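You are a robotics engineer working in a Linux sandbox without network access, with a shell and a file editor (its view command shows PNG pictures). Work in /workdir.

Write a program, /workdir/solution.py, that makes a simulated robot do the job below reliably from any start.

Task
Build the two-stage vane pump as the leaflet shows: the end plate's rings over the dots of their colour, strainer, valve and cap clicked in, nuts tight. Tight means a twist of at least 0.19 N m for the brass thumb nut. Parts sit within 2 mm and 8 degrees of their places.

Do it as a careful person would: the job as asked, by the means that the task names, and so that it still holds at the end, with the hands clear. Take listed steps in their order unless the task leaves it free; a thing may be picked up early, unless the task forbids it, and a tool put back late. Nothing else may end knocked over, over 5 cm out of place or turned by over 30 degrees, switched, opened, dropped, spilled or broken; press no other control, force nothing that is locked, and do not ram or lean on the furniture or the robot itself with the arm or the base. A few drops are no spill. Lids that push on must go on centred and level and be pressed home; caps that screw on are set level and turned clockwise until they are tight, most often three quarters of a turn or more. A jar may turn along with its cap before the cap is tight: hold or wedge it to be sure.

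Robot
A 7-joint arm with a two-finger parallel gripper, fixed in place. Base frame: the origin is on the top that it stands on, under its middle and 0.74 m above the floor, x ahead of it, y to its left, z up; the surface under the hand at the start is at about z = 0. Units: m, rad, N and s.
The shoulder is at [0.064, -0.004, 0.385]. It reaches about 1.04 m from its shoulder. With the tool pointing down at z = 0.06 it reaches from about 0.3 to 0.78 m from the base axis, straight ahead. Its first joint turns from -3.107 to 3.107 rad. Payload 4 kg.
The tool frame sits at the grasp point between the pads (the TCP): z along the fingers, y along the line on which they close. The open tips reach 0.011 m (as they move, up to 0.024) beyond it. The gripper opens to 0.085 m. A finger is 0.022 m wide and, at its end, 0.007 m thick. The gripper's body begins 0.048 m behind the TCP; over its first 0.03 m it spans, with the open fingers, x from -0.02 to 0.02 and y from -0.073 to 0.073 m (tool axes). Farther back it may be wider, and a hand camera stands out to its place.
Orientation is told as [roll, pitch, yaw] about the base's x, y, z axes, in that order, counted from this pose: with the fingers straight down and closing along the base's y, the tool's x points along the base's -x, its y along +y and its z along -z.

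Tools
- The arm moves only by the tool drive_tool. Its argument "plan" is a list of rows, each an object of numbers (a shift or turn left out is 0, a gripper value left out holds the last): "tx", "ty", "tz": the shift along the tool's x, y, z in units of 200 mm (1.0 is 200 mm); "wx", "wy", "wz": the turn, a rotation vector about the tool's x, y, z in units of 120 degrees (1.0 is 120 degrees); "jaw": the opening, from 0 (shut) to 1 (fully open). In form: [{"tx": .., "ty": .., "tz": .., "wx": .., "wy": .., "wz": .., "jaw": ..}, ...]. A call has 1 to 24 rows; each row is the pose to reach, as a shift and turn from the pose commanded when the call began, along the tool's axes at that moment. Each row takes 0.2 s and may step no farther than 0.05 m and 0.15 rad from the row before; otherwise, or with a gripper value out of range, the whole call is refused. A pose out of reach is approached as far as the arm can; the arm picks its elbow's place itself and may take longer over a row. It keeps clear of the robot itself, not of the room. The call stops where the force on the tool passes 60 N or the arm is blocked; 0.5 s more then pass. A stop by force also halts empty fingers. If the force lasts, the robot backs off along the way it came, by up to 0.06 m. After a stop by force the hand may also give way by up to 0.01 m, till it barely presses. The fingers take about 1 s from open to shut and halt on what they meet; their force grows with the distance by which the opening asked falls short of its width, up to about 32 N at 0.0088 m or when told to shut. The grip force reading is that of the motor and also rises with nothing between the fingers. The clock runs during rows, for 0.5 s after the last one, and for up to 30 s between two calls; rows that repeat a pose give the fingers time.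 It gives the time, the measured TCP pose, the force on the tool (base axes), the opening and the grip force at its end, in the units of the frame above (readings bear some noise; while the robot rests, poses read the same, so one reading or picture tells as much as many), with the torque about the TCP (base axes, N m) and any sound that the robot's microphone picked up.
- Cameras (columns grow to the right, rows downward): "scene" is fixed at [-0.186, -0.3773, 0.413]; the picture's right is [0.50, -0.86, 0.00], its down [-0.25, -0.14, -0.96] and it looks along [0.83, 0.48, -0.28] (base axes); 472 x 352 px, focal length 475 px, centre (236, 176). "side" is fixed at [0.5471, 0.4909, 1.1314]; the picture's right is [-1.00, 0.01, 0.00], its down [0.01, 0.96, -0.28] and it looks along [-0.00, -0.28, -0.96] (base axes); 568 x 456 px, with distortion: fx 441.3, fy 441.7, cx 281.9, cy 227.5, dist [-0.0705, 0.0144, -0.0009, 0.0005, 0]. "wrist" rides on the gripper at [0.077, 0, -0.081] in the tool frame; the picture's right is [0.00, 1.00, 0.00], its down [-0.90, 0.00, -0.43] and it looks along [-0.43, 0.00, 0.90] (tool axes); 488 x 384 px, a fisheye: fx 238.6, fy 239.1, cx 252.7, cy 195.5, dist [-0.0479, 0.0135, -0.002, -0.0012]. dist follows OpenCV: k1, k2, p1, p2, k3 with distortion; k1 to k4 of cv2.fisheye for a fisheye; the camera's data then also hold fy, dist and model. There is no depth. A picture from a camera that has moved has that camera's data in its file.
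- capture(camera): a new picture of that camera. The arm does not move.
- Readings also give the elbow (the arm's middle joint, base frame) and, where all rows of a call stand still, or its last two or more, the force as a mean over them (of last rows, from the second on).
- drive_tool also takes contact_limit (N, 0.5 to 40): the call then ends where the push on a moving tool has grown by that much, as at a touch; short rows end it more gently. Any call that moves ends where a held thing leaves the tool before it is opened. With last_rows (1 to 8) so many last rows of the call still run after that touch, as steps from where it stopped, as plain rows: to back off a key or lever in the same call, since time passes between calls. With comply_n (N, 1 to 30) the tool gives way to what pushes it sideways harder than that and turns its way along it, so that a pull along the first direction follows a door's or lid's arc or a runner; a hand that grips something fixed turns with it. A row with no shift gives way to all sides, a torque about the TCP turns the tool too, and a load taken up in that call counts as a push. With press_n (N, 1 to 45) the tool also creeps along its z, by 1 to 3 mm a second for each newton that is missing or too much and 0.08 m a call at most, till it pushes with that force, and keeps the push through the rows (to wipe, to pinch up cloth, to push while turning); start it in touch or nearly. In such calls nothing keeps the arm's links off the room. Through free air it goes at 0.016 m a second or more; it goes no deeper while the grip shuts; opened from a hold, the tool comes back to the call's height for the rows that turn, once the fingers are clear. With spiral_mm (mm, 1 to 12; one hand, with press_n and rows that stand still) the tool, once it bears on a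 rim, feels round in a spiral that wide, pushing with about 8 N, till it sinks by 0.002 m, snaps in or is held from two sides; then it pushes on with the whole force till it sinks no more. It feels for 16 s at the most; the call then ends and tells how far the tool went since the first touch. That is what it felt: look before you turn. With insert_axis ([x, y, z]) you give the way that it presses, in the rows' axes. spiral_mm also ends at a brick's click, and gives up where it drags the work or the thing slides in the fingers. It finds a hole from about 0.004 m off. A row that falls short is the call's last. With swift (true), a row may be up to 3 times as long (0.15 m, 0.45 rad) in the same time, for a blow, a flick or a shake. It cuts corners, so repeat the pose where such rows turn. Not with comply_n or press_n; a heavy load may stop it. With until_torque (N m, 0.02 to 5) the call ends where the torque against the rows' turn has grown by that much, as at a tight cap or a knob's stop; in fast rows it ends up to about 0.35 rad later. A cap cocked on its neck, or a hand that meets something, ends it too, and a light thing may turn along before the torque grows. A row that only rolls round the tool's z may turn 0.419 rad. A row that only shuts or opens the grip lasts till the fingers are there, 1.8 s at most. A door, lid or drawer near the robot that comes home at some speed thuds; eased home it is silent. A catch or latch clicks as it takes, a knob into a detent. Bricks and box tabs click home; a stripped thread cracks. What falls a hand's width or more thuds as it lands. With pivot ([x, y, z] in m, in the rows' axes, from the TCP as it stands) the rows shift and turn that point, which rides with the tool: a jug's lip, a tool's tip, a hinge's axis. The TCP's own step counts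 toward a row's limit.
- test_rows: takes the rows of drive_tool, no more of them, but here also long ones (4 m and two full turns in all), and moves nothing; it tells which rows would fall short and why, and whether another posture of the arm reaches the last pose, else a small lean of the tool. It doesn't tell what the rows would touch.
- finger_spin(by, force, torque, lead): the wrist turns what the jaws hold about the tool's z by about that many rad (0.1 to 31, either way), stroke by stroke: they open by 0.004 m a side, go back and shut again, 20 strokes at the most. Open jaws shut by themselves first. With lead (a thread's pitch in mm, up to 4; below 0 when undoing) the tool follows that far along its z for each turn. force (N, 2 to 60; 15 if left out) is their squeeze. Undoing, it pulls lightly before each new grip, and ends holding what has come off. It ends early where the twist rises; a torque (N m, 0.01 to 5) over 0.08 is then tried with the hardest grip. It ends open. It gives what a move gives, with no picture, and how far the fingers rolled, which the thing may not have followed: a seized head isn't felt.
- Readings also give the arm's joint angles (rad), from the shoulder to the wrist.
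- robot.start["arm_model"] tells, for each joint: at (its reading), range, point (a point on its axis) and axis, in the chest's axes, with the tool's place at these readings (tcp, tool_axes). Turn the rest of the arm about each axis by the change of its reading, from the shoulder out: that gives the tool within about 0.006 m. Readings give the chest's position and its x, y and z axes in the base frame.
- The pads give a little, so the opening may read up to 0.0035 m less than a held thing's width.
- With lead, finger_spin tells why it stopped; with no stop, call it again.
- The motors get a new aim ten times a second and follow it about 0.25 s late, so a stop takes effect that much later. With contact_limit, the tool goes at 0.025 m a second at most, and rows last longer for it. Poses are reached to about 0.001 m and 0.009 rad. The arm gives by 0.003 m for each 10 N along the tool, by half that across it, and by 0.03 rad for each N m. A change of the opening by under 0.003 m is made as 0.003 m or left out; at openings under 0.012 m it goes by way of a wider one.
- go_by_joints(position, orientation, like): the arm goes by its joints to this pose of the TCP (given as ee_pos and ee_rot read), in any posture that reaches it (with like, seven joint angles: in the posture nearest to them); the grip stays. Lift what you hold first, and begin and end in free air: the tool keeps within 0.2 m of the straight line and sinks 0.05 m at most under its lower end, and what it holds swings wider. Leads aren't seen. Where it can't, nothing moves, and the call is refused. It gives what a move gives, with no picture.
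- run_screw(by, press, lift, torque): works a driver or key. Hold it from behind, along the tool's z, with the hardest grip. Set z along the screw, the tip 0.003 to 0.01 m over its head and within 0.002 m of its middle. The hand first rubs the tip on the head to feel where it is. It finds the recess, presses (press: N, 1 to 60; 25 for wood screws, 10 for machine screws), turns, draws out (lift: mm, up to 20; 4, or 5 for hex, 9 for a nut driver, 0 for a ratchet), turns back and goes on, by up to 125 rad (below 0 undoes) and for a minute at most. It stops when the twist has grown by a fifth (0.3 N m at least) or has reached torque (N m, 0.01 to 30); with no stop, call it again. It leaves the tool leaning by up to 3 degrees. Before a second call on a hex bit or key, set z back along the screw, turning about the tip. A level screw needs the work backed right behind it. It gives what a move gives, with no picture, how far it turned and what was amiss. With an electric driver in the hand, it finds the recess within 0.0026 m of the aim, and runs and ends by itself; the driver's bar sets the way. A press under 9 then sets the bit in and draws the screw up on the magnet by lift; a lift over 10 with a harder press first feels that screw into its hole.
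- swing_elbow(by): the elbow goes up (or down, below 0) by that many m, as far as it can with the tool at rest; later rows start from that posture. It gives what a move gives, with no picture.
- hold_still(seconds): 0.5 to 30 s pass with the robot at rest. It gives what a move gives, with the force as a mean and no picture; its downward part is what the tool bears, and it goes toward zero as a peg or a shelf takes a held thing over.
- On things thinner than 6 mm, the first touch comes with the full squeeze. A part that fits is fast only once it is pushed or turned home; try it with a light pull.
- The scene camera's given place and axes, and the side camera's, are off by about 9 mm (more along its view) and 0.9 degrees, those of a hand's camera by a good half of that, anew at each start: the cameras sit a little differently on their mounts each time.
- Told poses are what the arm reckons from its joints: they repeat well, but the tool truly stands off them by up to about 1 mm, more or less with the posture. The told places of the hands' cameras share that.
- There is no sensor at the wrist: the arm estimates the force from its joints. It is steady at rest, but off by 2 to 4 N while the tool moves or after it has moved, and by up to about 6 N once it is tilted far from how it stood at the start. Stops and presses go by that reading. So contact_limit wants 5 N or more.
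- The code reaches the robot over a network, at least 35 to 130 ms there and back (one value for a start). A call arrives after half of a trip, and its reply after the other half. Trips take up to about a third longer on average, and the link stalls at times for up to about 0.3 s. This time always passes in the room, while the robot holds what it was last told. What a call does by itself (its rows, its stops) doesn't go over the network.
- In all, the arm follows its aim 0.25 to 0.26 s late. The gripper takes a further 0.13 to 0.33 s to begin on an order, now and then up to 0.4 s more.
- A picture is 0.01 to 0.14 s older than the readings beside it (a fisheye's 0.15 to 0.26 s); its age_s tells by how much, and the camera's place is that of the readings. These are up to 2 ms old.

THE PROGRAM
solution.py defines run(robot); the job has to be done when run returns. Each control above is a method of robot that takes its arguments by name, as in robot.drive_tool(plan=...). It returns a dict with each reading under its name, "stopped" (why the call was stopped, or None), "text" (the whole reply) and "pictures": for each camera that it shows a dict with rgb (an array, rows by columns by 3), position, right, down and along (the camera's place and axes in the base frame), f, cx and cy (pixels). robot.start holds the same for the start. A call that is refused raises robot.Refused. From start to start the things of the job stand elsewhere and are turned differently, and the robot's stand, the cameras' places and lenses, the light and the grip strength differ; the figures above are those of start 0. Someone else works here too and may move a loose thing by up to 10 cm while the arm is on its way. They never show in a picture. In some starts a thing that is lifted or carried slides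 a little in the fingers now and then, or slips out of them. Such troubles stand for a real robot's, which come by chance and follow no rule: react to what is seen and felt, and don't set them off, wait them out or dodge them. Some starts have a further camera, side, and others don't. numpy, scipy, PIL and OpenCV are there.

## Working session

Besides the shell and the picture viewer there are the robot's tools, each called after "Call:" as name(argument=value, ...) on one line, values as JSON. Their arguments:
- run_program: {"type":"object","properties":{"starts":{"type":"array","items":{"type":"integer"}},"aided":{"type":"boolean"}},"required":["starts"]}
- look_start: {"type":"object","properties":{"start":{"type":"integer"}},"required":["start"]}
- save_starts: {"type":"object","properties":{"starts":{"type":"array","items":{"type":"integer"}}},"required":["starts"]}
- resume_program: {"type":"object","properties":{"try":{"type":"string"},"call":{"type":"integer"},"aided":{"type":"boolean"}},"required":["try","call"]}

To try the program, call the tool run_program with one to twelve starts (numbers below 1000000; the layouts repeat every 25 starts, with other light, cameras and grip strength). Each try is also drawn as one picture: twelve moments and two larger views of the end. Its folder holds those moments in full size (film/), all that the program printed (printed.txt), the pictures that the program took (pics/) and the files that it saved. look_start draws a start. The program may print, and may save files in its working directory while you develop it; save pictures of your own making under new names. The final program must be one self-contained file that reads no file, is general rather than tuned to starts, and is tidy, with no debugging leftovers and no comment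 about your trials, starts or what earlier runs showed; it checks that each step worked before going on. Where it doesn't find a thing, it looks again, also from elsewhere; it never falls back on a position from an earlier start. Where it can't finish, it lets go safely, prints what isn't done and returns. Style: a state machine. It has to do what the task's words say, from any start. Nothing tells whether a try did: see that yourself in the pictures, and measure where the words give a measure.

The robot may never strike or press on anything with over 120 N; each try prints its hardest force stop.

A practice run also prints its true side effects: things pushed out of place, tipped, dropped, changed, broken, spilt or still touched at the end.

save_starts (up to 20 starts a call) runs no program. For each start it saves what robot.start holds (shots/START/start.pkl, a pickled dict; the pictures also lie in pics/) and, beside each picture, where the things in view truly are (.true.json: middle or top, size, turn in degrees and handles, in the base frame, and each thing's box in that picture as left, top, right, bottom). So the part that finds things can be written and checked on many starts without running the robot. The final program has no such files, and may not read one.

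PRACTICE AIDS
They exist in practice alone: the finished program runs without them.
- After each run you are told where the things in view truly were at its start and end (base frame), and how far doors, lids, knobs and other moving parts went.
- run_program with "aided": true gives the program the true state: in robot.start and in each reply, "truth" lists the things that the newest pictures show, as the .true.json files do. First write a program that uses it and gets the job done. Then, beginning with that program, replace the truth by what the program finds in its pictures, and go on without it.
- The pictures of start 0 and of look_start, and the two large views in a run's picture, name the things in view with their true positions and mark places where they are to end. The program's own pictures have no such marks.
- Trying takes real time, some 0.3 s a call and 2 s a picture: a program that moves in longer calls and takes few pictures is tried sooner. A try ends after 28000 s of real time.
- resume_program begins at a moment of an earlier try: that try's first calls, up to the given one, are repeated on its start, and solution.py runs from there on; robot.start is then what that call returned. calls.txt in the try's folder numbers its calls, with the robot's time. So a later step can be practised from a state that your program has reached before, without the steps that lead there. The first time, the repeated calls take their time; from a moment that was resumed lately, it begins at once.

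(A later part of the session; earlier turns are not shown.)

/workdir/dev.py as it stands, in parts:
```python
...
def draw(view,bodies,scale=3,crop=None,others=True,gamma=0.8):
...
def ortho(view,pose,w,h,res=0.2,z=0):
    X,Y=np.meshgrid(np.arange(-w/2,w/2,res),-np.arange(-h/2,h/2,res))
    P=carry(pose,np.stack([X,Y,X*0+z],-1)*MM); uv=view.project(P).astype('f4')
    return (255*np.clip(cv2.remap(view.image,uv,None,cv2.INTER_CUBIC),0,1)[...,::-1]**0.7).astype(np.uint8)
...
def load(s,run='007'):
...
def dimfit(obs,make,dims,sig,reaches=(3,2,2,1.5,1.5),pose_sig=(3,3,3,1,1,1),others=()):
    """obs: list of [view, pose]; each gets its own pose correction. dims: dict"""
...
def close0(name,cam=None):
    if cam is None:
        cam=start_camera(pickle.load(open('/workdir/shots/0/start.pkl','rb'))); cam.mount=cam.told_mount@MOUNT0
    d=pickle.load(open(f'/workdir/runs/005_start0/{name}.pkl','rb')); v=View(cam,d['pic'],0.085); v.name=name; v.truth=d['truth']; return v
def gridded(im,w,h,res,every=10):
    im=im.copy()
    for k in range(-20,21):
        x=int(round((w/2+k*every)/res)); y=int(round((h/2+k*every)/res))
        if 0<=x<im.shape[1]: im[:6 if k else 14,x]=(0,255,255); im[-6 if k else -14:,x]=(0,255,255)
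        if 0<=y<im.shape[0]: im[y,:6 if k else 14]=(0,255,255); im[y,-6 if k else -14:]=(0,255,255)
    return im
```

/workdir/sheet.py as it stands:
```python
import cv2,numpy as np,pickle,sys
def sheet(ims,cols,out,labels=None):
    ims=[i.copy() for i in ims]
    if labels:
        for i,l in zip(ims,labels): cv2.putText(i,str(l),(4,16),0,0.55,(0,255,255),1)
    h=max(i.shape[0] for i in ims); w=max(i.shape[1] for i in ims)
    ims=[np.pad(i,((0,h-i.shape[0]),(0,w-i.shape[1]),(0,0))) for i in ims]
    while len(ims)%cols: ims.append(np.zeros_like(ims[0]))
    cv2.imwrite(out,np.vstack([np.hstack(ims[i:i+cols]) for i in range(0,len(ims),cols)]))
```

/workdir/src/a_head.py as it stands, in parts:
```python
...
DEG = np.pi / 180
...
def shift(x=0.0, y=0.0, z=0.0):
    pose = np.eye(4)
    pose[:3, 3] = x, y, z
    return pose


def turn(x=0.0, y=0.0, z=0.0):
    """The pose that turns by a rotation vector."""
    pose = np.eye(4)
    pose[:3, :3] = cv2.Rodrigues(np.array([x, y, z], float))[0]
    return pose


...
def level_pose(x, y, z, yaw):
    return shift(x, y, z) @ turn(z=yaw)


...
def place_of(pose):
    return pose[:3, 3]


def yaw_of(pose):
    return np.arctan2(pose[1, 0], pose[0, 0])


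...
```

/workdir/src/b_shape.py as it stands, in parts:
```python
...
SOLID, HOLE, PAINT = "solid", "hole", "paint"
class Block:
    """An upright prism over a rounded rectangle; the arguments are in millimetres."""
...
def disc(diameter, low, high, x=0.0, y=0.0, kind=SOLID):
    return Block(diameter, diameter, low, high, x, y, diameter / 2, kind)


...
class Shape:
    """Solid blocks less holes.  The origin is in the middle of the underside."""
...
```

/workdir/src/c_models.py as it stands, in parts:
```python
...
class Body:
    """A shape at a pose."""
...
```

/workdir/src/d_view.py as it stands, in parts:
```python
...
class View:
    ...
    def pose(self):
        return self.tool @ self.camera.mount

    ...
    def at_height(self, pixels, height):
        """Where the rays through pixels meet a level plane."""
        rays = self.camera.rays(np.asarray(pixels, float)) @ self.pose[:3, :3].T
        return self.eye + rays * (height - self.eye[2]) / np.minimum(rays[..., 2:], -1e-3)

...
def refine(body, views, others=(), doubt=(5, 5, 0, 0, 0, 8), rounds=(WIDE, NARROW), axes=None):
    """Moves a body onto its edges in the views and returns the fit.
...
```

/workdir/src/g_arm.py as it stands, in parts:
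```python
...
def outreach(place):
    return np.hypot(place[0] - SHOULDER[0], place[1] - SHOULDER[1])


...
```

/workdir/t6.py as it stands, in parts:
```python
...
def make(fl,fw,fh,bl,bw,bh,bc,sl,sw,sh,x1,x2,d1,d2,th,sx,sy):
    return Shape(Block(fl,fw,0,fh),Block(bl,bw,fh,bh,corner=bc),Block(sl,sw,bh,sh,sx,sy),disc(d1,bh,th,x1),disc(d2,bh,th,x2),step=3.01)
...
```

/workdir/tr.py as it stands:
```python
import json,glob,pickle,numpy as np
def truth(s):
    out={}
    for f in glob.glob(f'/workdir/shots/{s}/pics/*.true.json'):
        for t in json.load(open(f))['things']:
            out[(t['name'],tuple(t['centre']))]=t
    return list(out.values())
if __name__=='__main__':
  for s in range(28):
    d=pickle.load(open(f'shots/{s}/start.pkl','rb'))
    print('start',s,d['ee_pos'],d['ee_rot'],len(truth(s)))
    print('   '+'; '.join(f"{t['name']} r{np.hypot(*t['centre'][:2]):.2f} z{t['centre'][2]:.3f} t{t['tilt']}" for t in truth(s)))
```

View /workdir/v/a.png

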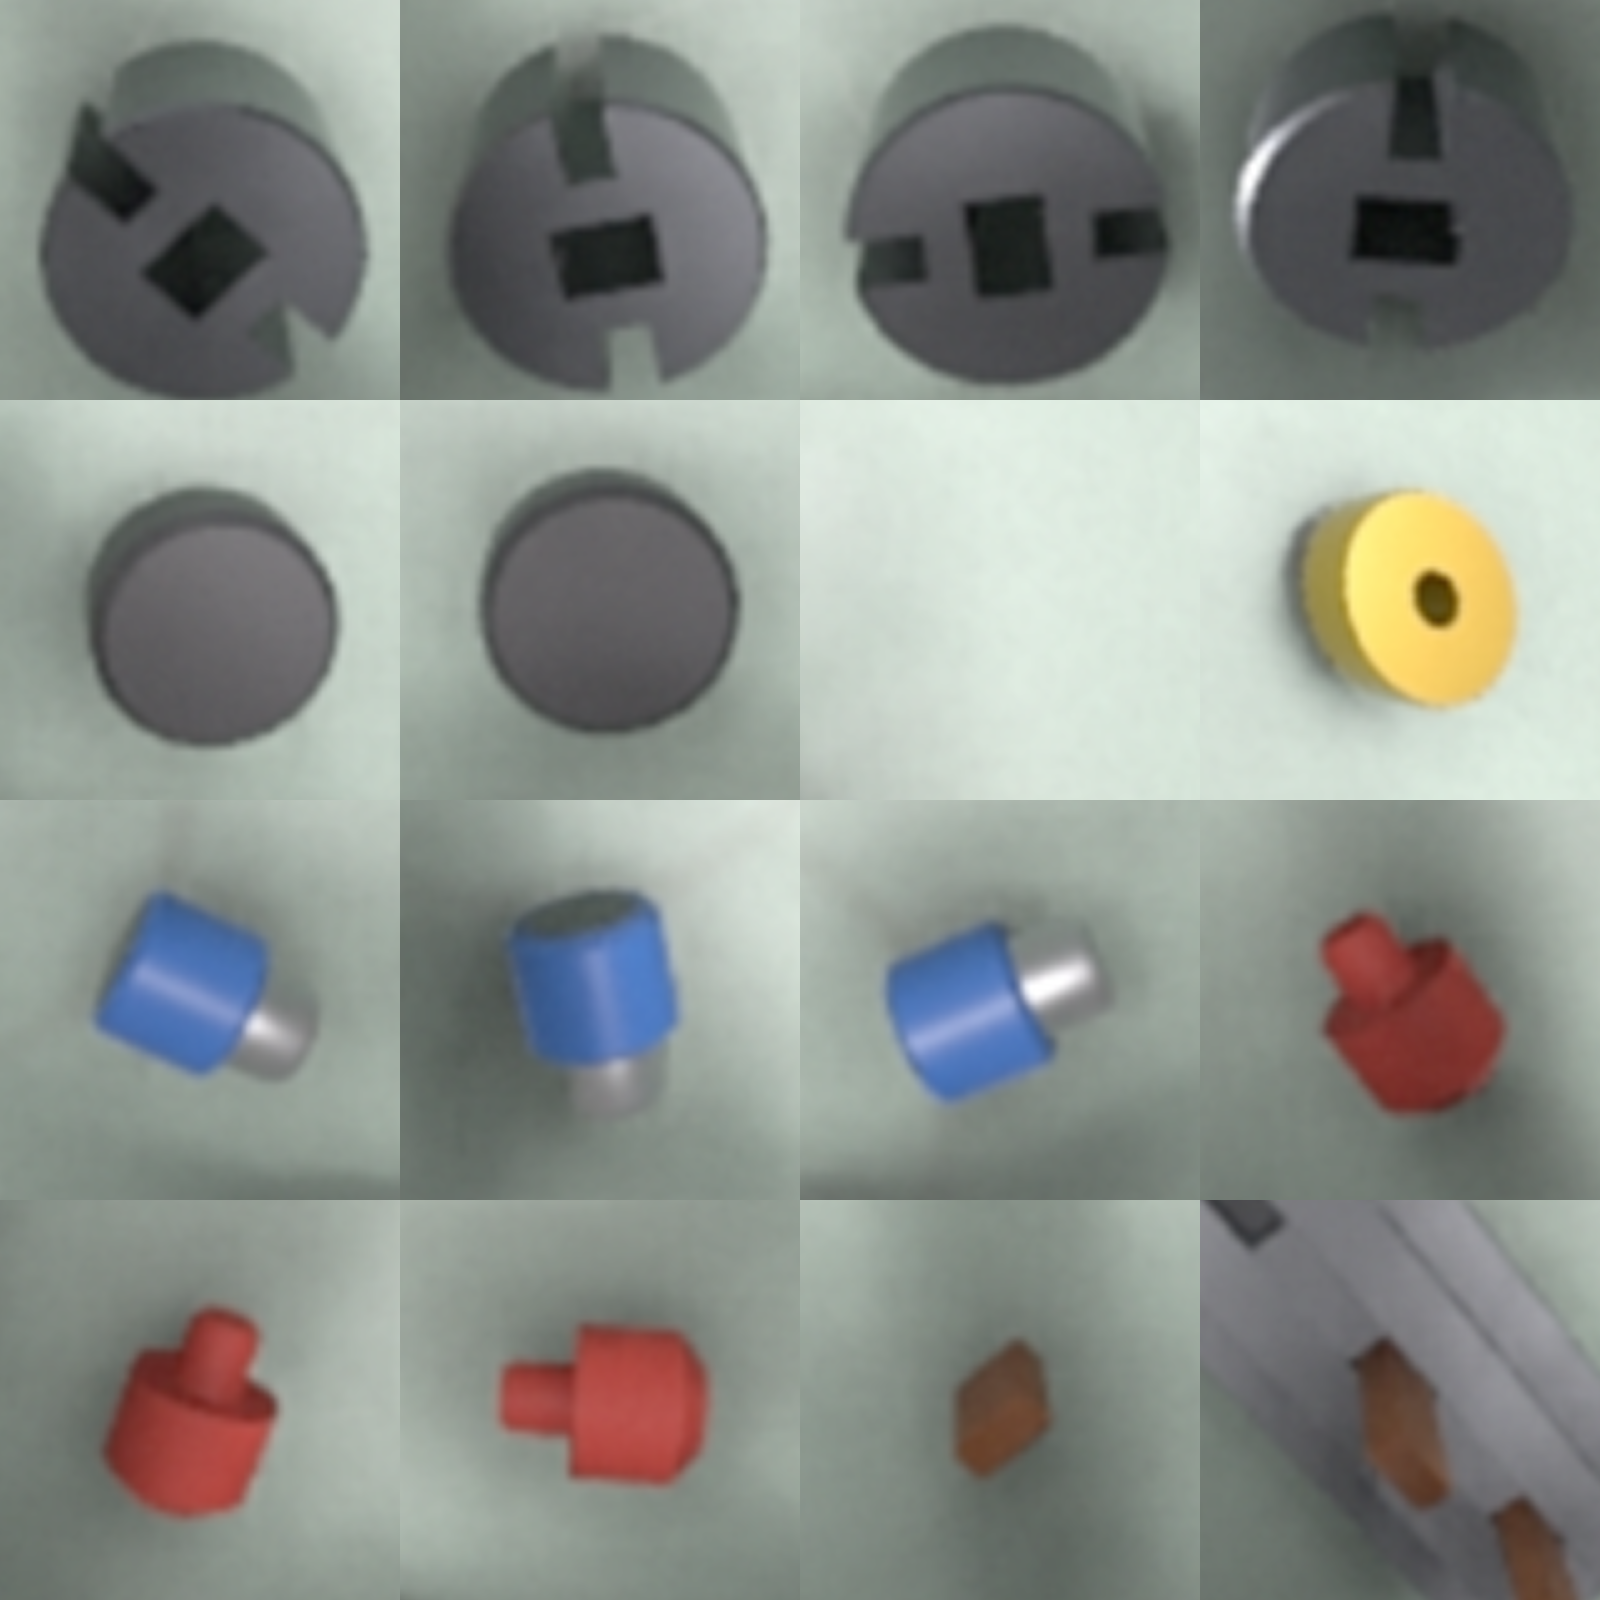

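```bash
cd /workdir; cat > t9.py <<'E'
from dev import *
np.set_printoptions(precision=2,suppress=True,linewidth=200)
def tr(v,key):
    ts=[t for t in v.truth if t['name']==key]; return min(ts,key=lambda t:np.linalg.norm(v.eye-t['centre']))
ims=[]
def job(names,key,make,D,sig,pose=None,ps=(3,3,0.3,0.3,0.3,3),crop=45,others=()):
    obs=[]
    for n in names:
        v=close0(n); t=tr(v,key)
        T=level_pose(*t['centre'][:2],t['foot_top_z'][0]+0.0012,t['yaw']*DEG) if pose is None else pose(t)
        b=Body('x',T,make(**D)); refine(b,[v],doubt=(3,3,0,0,0,3)); obs.append([v,b.pose])
    d,sup=dimfit(obs,make,D,{k:sig.get(k,1) for k in D},pose_sig=ps,others=others)
    print(key,{k:round(float(x),2) for k,x in d.items()},round(sup,2))
    for v,T in obs[:2]: ims.append(cv2.resize(draw(v,[Body('b',T,make(**d))],5,crop),(400,400)))
    return obs
rot=lambda D,h,a,b,sx,sw: Shape(disc(D,0,h),Block(a,b,-1,40,kind=HOLE),*(Block(2*(22-sx),sw,-1,40,x,kind=HOLE) for x in (-22,22)),step=1.51)
job(['trotor0','trotor1','trotor2'],'tall rotor',rot,dict(D=35.6,h=29.4,a=8.8,b=11.8,sx=9.5,sw=5.7),dict(h=0))
job(['srotor0','srotor1'],'short rotor',rot,dict(D=35.6,h=17.4,a=8.8,b=11.8,sx=9.5,sw=5.7),dict(h=0))
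st=lambda L,W,h,c,B,d,x: Shape(Block(L,W,0,h,corner=c),disc(B,-1,40,kind=HOLE),disc(d,-1,40,x,kind=HOLE),disc(d,-1,40,-x,kind=HOLE),step=2.51)
job(['tstator0','tstator1'],'tall stator',st,dict(L=116,W=54,h=30,c=12,B=42,d=7.4,x=46),dict(h=0,L=0),crop=90,ps=(3,3,3,1,1,1))
job(['mid0','mid1','mid2'],'middle plate',st,dict(L=116,W=54,h=8,c=12,B=22,d=7.4,x=46),dict(h=0),crop=110)
en=lambda L,W,h,c,B,d,x,db,dr,xb,xr,R: Shape(Block(L,W,0,h,corner=c),disc(B,-1,40,kind=HOLE),disc(d,-1,40,x,kind=HOLE),disc(d,-1,40,-x,kind=HOLE),disc(db,-1,40,xb,kind=HOLE),disc(dr,-1,40,xr,kind=HOLE),disc(R,h,h,xb,kind=PAINT),disc(R,h,h,xr,kind=PAINT),step=2.51)
job(['end0','end1','end2'],'end plate',en,dict(L=116,W=54,h=10,c=12,B=21,d=7.4,x=46,db=12,dr=9,xb=-26,xr=26,R=20.5),dict(h=0),crop=110)
job(['nut1','nut2'],'brass thumb nut',lambda D,h,d:Shape(disc(D,0,h),disc(d,-1,20,kind=HOLE),step=1.51),dict(D=25,h=14,d=6.5),dict(h=0))
pl=lambda s,sl,H,h:Shape(disc(s,0,sl),disc(H,sl,h),step=1.21)
job(['cap0','cap1'],'shaft cap',pl,dict(s=20,sl=8,H=27,h=18),dict(h=0))
lying=lambda t: level_pose(*t['centre'][:2],0.0085+0.0012,t['yaw']*DEG)@turn(y=np.pi/2)@shift(z=-0.011)
for key,ns,s in (('inlet strainer',['str0','str1','str2'],11),('exhaust valve',['valve0','valve1','valve2'],8)):
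    best=None
    for k in range(4):
        p=lambda t: level_pose(*t['centre'][:2],0.0085+0.0012,t['yaw']*DEG+k*np.pi/2)@turn(y=np.pi/2)@shift(z=-0.011)
        v=close0(ns[0]); b=Body('x',p(tr(v,key)),pl(s,8,17,22)); f=refine(b,[v],doubt=(3,3,0,0,0,3))
        if best is None or f.support>best[0]: best=(f.support,k)
    k=best[1]; print(best)
    job(ns,key,pl,dict(s=s,sl=8,H=17,h=22),{},pose=p,ps=(1,1,1,3,3,1),crop=30)
job(['svane0','svane1','svane2'],'short vane',lambda a,b,h:Shape(Block(a,b,0,h),step=1.21),dict(a=10,b=5,h=17),{},crop=25)
sheet(ims,4,'v/a.png')
E
python3 t9.py
```

```text
tall rotor {'D': 35.37, 'h': 29.4, 'a': 8.53, 'b': 11.55, 'sx': 9.14, 'sw': 5.6} 0.74
short rotor {'D': 35.5, 'h': 17.4, 'a': 8.26, 'b': 11.55, 'sx': 9.11, 'sw': 5.6} 0.62
tall stator {'L': 116.0, 'W': 53.73, 'h': 30.0, 'c': 11.78, 'B': 42.65, 'd': 7.14, 'x': 46.45} 0.74
middle plate {'L': 115.67, 'W': 53.8, 'h': 8.0, 'c': 12.39, 'B': 21.87, 'd': 7.73, 'x': 46.07} 0.73
end plate {'L': 115.99, 'W': 53.71, 'h': 10.0, 'c': 12.2, 'B': 21.67, 'd': 6.75, 'x': 45.77, 'db': 12.8, 'dr': 9.24, 'xb': -26.08, 'xr': 26.05, 'R': 20.45} 0.8
brass thumb nut {'D': 24.22, 'h': 14.0, 'd': 6.26} 0.82
shaft cap {'s': 20.0, 'sl': 8.07, 'H': 26.48, 'h': 18.0} 0.88
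(np.float64(0.593987278450076), 2)
inlet strainer {'s': 11.23, 'sl': 8.25, 'H': 16.45, 'h': 21.95} 0.68
(np.float64(0.6141278132563297), 2)
exhaust valve {'s': 7.75, 'sl': 7.69, 'H': 16.75, 'h': 21.27} 0.67
short vane {'a': 10.01, 'b': 4.76, 'h': 16.58} 0.78
```

View /workdir/v/a.png

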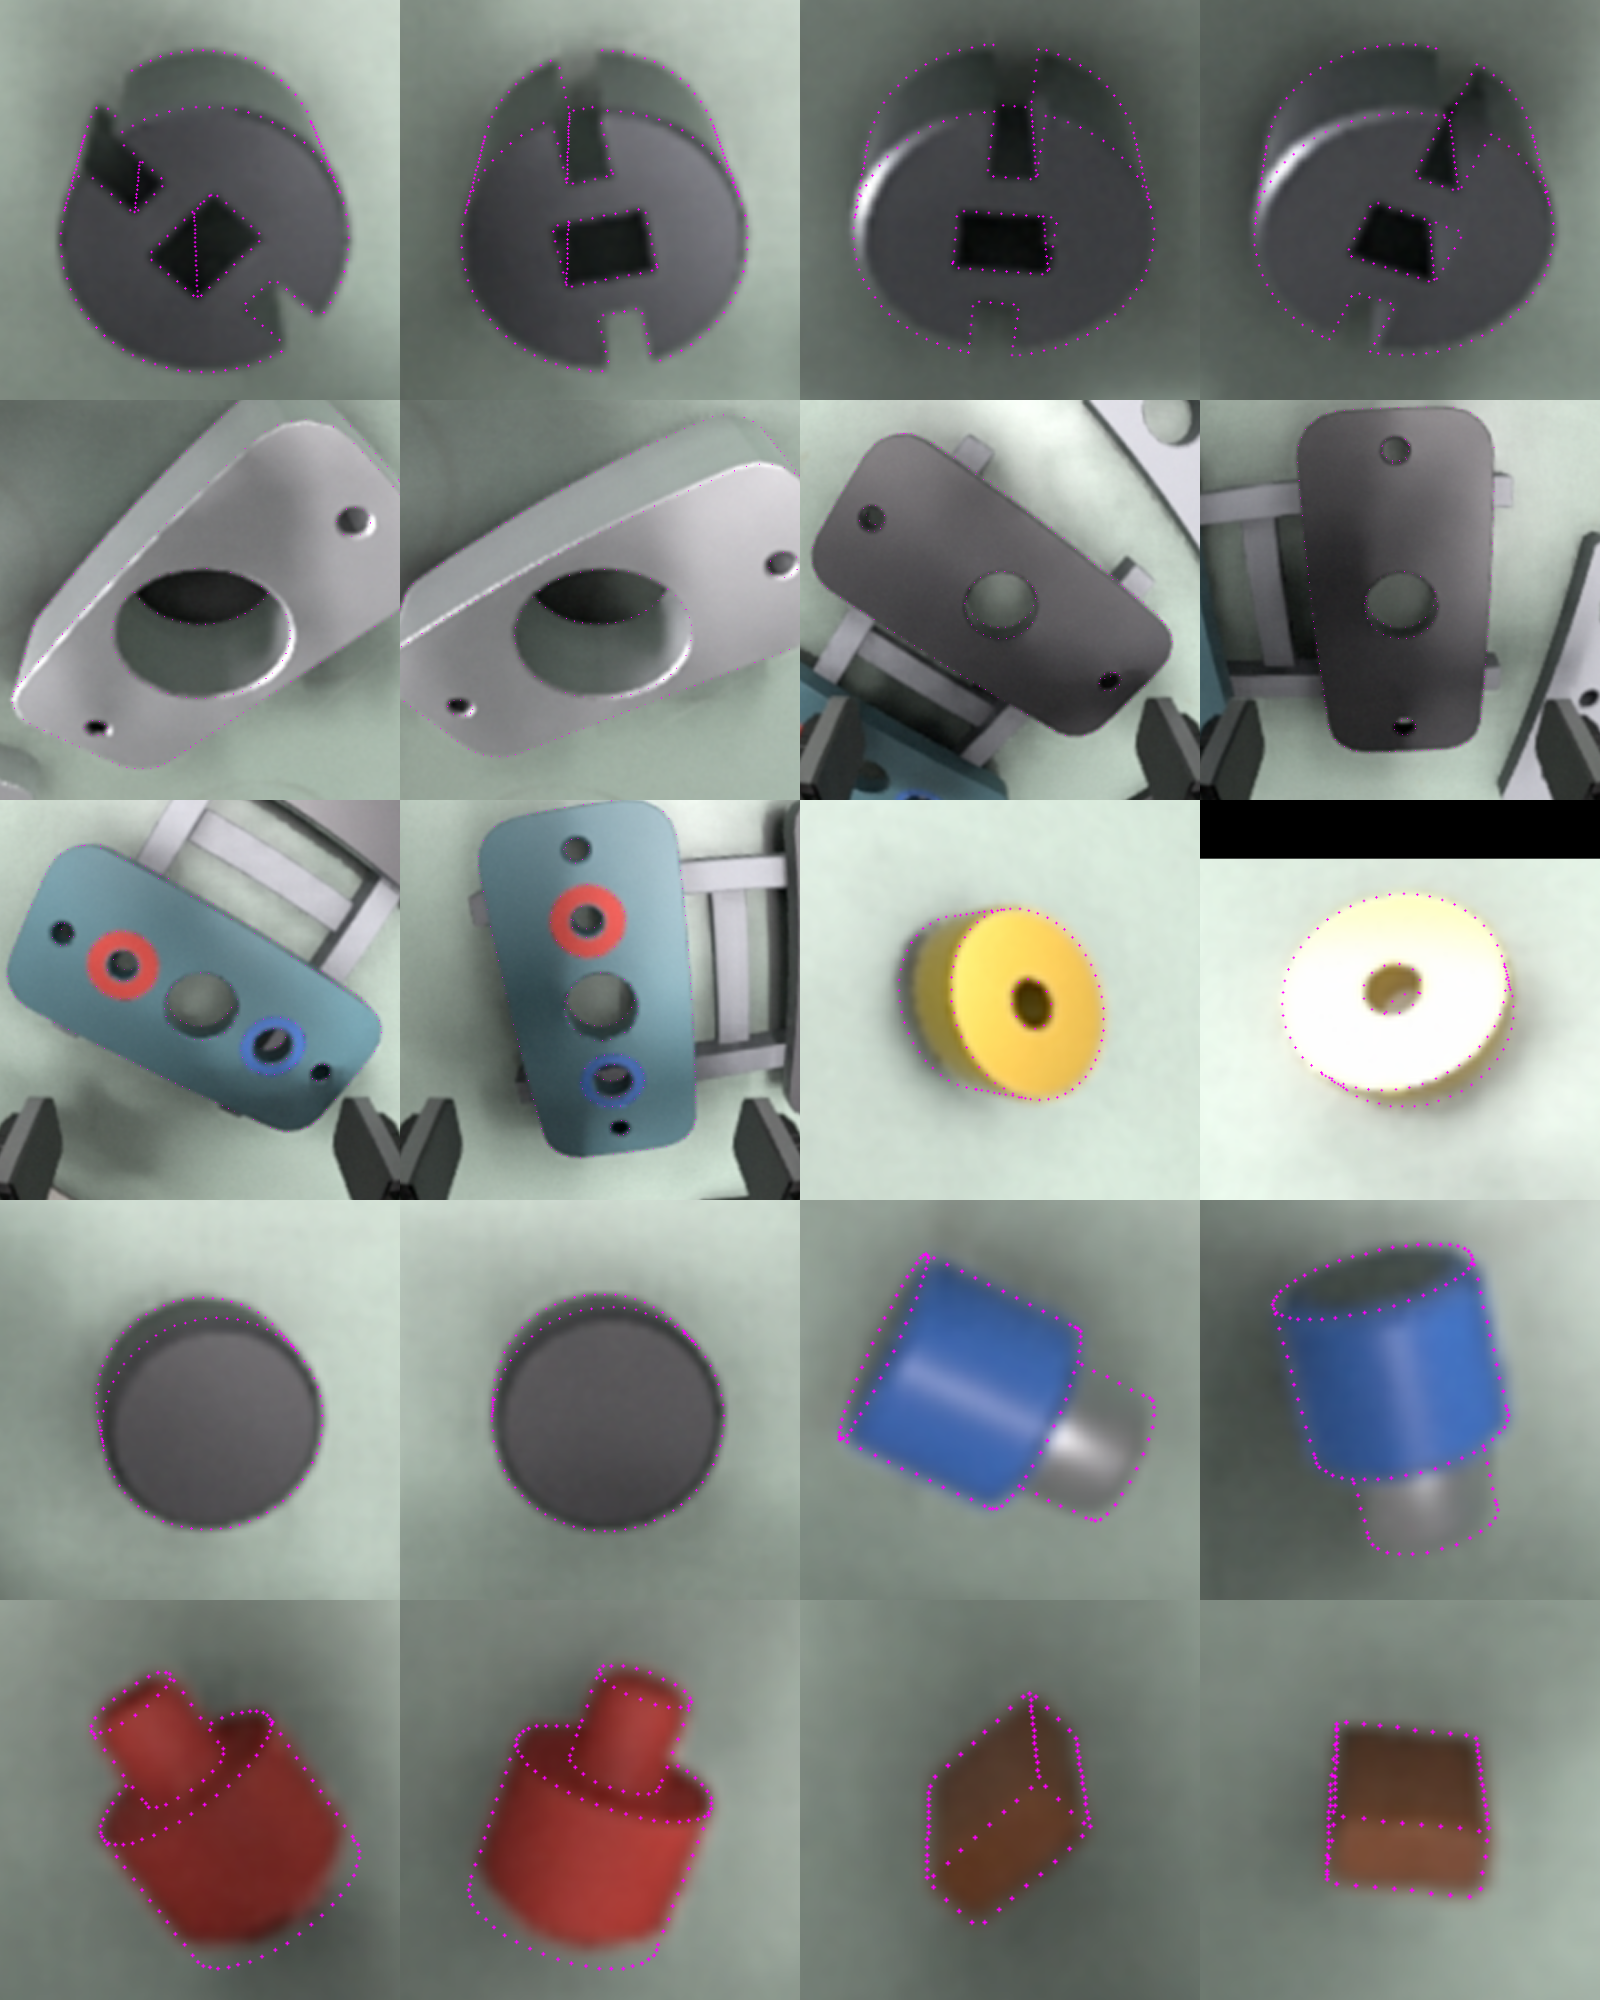

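```bash
cd /workdir; cat > t10.py <<'E'
from dev import *
ims=[]
cam,vs,tr=load(0)
T={t['name']:t for t in tr}
for k in ('valve holder','vane holder','plate rest','leaflet'):
    for t in tr:
        if k in t['name']: print(t)
print([t['name'] for t in tr])
for n,key,z in (('vholder0','valve holder',12),('vholder1','valve holder',12),('vholder2','valve holder',12),('tvane0','vane holder',14),('tvane1','vane holder',14),('tvane2','vane holder',14)):
    t=T[key]; v=close0(n); P=level_pose(*t['centre'][:2],0,t['yaw']*DEG)
    ims.append(gridded(ortho(v,P,140,80,0.25,z+1),140,80,0.25))
t=T['plate rest']
for n in ('end0','end1','mid1'):
    v=close0(n); P=level_pose(*t['centre'][:2],0,t['yaw']*DEG+np.pi/2)
    ims.append(gridded(ortho(v,P,175,100,0.3125,13),175,100,0.3125))
sheet(ims,3,'v/a.png')
for s in range(25):
    tr=truth(s); print(s,len(tr),' '.join(f"{t['name'].split()[0][:2]}{t['name'].split()[-1][:3]}:{outreach(t['centre']):.2f}" for t in tr if not 0.27<outreach(t['centre'])<0.72))
E
python3 t10.py
```

```text
['tall stator', 'tall rotor', 'tall vane', 'tall vane', 'middle plate', 'short stator', 'short rotor', 'short vane', 'end plate', 'steel spacer', 'steel spacer', 'inlet strainer', 'exhaust valve', 'shaft cap', 'brass thumb nut', 'brass thumb nut', 'short vane']Traceback (most recent call last):
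  File "/workdir/t10.py", line 10, in <module>
    t=T[key]; v=close0(n); P=level_pose(*t['centre'][:2],0,t['yaw']*DEG)
      ~^^^^^
KeyError: 'valve holder'
```

View /workdir/v/a.png

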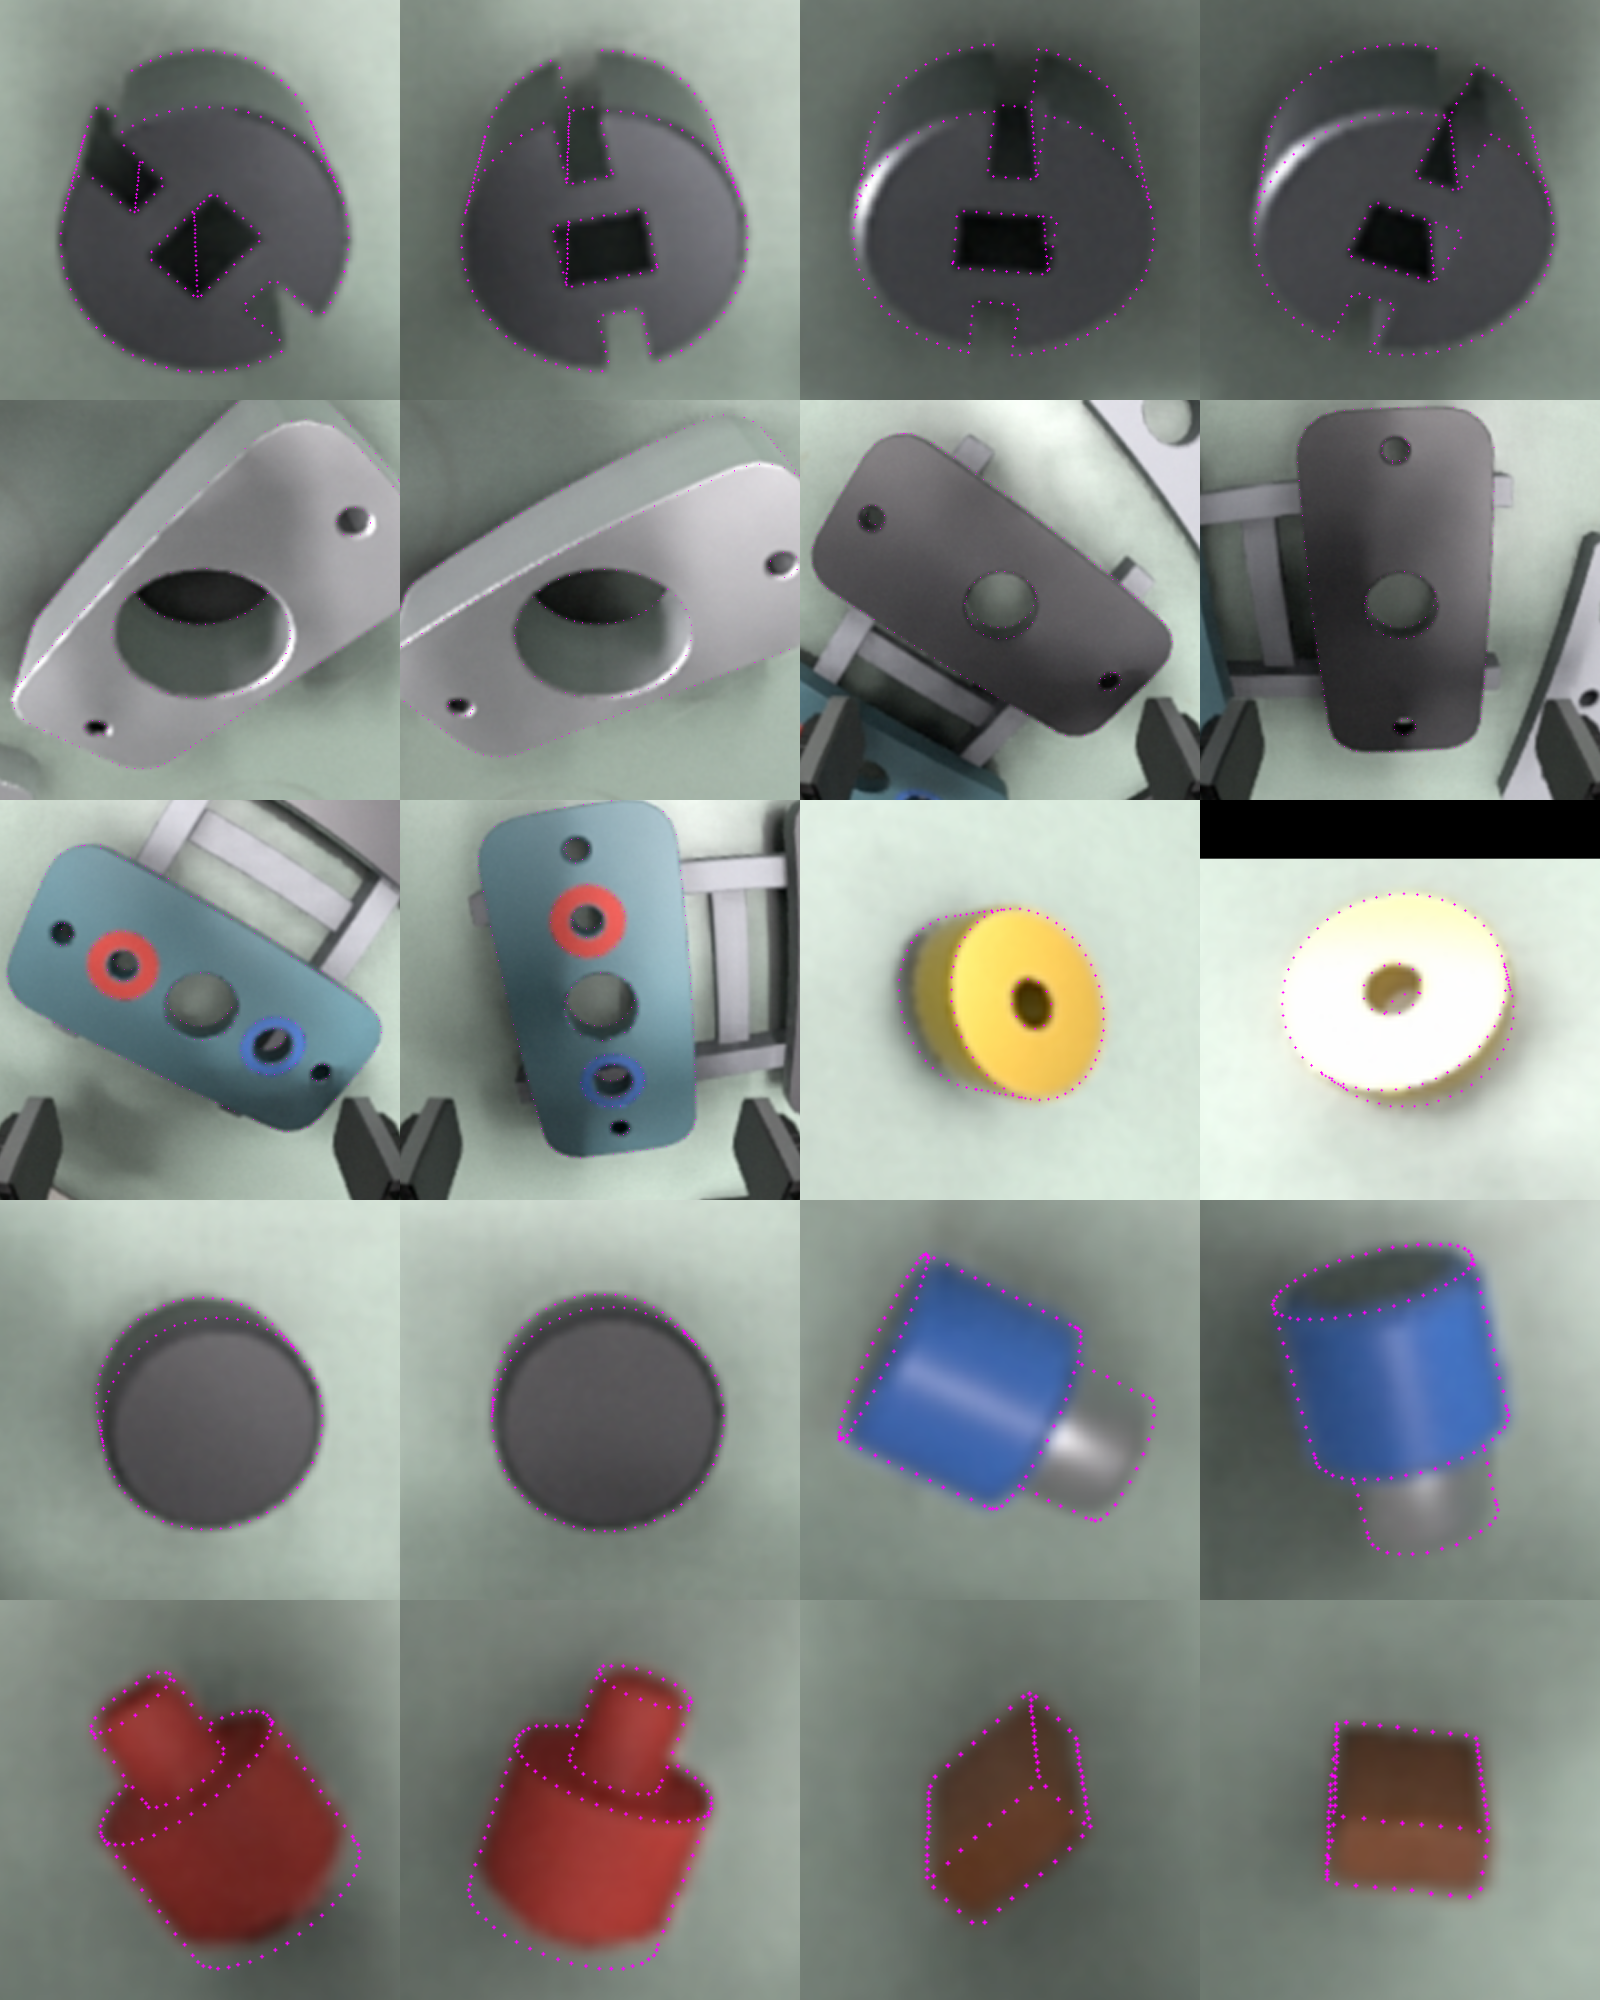

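```bash
cd /workdir; cat > t10.py <<'E'
from dev import *
import glob
names={}
for f in glob.glob('shots/*/pics/*.true.json'):
    for t in json.load(open(f))['things']:
        if any(k in t['name'] for k in ('holder','rest','leaflet')): names.setdefault(t['name'],[]).append((int(f.split('/')[1]),t['centre'],t['size'],t['yaw']))
for k,v in names.items(): print(k,len(v),sorted(v)[:4])
for s in range(25):
    tr=truth(s); print(s,len(tr),' '.join(f"{t['name'].split()[0][:2]}{t['name'].split()[-1][:3]}:{outreach(t['centre']):.2f}" for t in tr if not 0.27<outreach(t['centre'])<0.72))
ims=[(255*close0(n).image[...,::-1]**0.7).astype(np.uint8) for n in ('vholder0','vholder1','vholder2','tvane0','tvane1','tvane2')]
sheet(ims,3,'v/a.png')
for n in ('vholder0','vholder1'): v=close0(n); print(v.at_height(v.camera.centre,0.012),[t for t in v.truth if 'holder' in t['name']])
E
python3 t10.py
```

```text
plate rest 9 [(1, [0.398, 0.036, 0.006], [0.076, 0.16, 0.012], -141.0), (1, [0.398, 0.036, 0.006], [0.076, 0.16, 0.012], -141.0), (1, [0.398, 0.036, 0.006], [0.076, 0.16, 0.012], -141.0), (8, [0.483, -0.006, 0.006], [0.076, 0.16, 0.012], -141.0)]
vane holder 12 [(2, [0.534, 0.298, 0.007], [0.124, 0.04, 0.014], -127.0), (2, [0.534, 0.298, 0.007], [0.124, 0.04, 0.014], -127.0), (2, [0.534, 0.298, 0.007], [0.124, 0.04, 0.014], -127.0), (5, [0.412, 0.277, 0.007], [0.124, 0.04, 0.014], -129.0)]
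valve holder 15 [(4, [0.311, 0.057, 0.006], [0.124, 0.04, 0.012], -135.0), (4, [0.311, 0.057, 0.006], [0.124, 0.04, 0.012], -135.0), (4, [0.311, 0.057, 0.006], [0.124, 0.04, 0.012], -135.0), (12, [0.382, 0.127, 0.006], [0.124, 0.04, 0.012], -135.0)]
pump leaflet 6 [(1, [0.733, 0.003, 0.133], [0.42, 0.193, 0.265], -133.0), (1, [0.733, 0.003, 0.133], [0.42, 0.193, 0.265], -133.0), (1, [0.733, 0.003, 0.133], [0.42, 0.193, 0.265], -133.0), (17, [0.767, 0.001, 0.133], [0.42, 0.193, 0.265], -136.0)]
0 16 tasta:0.81 shsta:0.90 shrot:0.75 brnut:0.24
1 16 tasta:0.80 tavan:0.74 shsta:0.87 exval:0.15 brnut:0.26 brnut:0.21
2 16 shsta:0.74 brnut:0.22
3 16 tarot:0.81 shsta:0.87 brnut:0.24
4 14 shsta:0.83 vahol:0.26
5 14 stspa:0.19 brnut:0.19
6 16 shsta:0.75
7 16 shsta:0.84 shrot:0.77 exval:0.20 brnut:0.24
8 16 shsta:0.81 shrot:0.89 stspa:0.22
9 16 tavan:0.75 tavan:0.73 shsta:0.89 shrot:0.84 shvan:0.77
10 16 tavan:0.73 shsta:0.83 shrot:0.91 shvan:0.84 stspa:0.25
11 16 tasta:0.73 tavan:0.74 shsta:0.85 shrot:0.85 stspa:0.26 shcap:0.19
12 16 tarot:0.81 shsta:0.83 brnut:0.23
13 16 shsta:0.75 stspa:0.21 exval:0.12
14 16 shrot:0.86
15 16 shsta:0.82 shrot:0.87 stspa:0.23 stspa:0.19
16 16 tavan:0.73 shsta:0.86 shrot:0.77 stspa:0.25
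17 16 shsta:0.78 shrot:0.73 stspa:0.18
18 16 tarot:0.85 shsta:0.73 shrot:0.79 stspa:0.20 stspa:0.21
19 16 mipla:0.25
20 16 tasta:0.82 shrot:0.80 stspa:0.22 stspa:0.26 exval:0.26
21 16 shsta:0.90 shrot:0.79 instr:0.25 brnut:0.26 brnut:0.17
22 16 mipla:0.27 shsta:0.83 shrot:0.75 brnut:0.17
23 16 tasta:0.87 tarot:0.74 tavan:0.73 shsta:0.90 stspa:0.23 brnut:0.25
24 16 shsta:0.75 stspa:0.13
[0.33638053 0.09031785 0.012     ] []
[0.33516818 0.0947073  0.012     ] []
```

View /workdir/v/a.png

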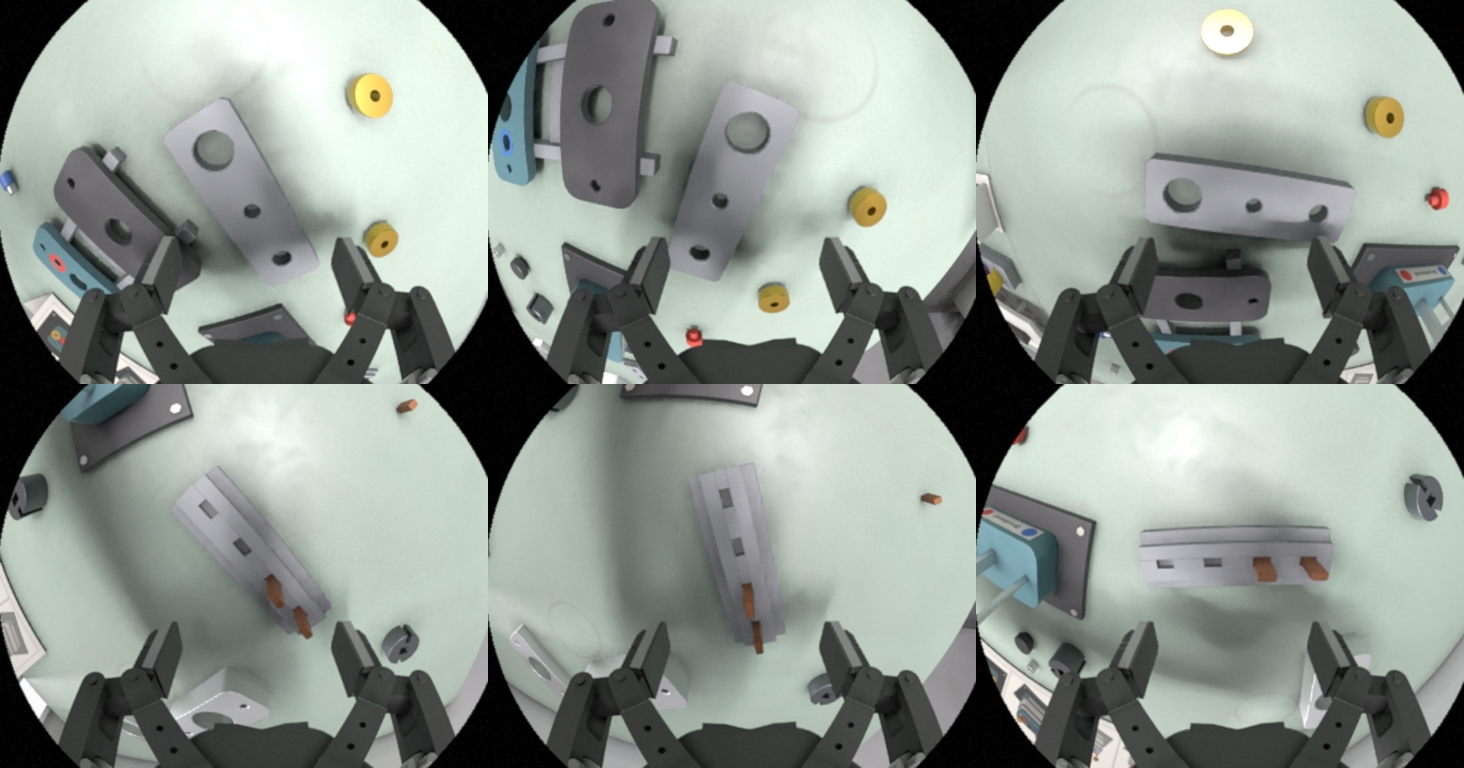

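```bash
cd /workdir; cat > t11.py <<'E'
from dev import *
np.set_printoptions(precision=2,suppress=True,linewidth=200)
ims=[]
def job(names,T0,make,D,sig,crop=110,others=()):
    obs=[]
    for n in names:
        v=close0(n); b=Body('x',T0,make(**D)); refine(b,[v],others,doubt=(5,5,0,0,0,5)); obs.append([v,b.pose])
    d,sup=dimfit(obs,make,D,{k:sig.get(k,1) for k in D},pose_sig=(3,3,.3,.3,.3,3),others=others,reaches=(5,4,3,2,2,1.5))
    print({k:round(float(x),2) for k,x in d.items()},round(sup,2),place_of(obs[0][1]),yaw_of(obs[0][1])/DEG)
    for v,T in obs: ims.append(cv2.resize(draw(v,[Body('b',T,make(**d))]+list(others),2.6,crop),(560,560)))
v=close0('vholder0'); a=v.at_height([214,149],0.013); b=v.at_height([281,258],0.013); c=v.at_height([252,211],0.013); print(np.linalg.norm(a-c),np.linalg.norm(b-c))
job(['vholder0','vholder1','vholder2'],level_pose(*c[:2],0.0012,np.arctan2(*(a-b)[1::-1])),lambda L,W,h,c,d1,d2,d3,x1,x2,x3,f:Shape(Block(L,W,0,h,corner=c),disc(d1,f,20,x1,kind=HOLE),disc(d2,f,20,x2,kind=HOLE),disc(d3,f,20,x3,kind=HOLE),step=2.51),dict(L=124,W=40,h=12,c=4,d1=22,d2=9,d3=12,x1=40,x2=0,x3=-40,f=1),dict(h=0,f=2))
vanes=[Body('tall vane',level_pose(0.63,0.384,0.009,-111*DEG)),Body('tall vane',level_pose(0.619,0.356,0.009,-111*DEG))]
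T=vanes[1].pose@shift(0.015,0,-0.008)
job(['tvane0','tvane1','tvane2'],T,lambda L,W,h,L2,W2,a,b:Shape(Block(L,W,0,h),Block(L2,W2,h,14),*(Block(a,b,8,15,x,kind=HOLE) for x in (-45,-15,15,45)),step=2.51),dict(L=124,W=40,h=8,L2=123,W2=24,a=11,b=6),{},others=vanes)
pl=[Body('middle plate',level_pose(0.381,0.013,0.013,-124*DEG)),Body('end plate',level_pose(0.456,-0.038,0.013,-124*DEG))]
T=level_pose(0.4185,-0.0125,0.0012,-124*DEG)
job(['end0','end1','mid1'],T,lambda x,w,L,cw,ch:Shape(Block(w,L,0,12,x),Block(w,L,0,12,-x),Block(60,cw,0,ch),step=2.51),dict(x=30,w=10,L=160,cw=12,ch=8),dict(ch=3,cw=3),others=pl,crop=130)
sheet(ims,3,'v/a.png')
E
python3 t11.py
```

```text
0.040646112327486494 0.03981650484365322
{'L': 123.25, 'W': 39.61, 'h': 12.0, 'c': 4.34, 'd1': 21.64, 'd2': 8.89, 'd3': 12.54, 'x1': 40.47, 'x2': 0.63, 'x3': -39.42, 'f': 1.28} 0.83 [0.35 0.09 0.  ] -134.9075124863188
{'L': 123.79, 'W': 39.22, 'h': 8.0, 'L2': 123.52, 'W2': 23.56, 'a': 11.17, 'b': 6.14} 0.73 [0.61 0.34 0.  ] -110.67991594037936
{'x': 30.77, 'w': 9.32, 'L': 159.63, 'cw': 10.92, 'ch': 6.48} 0.62 [ 0.42 -0.01  0.  ] -123.9843369997743
```

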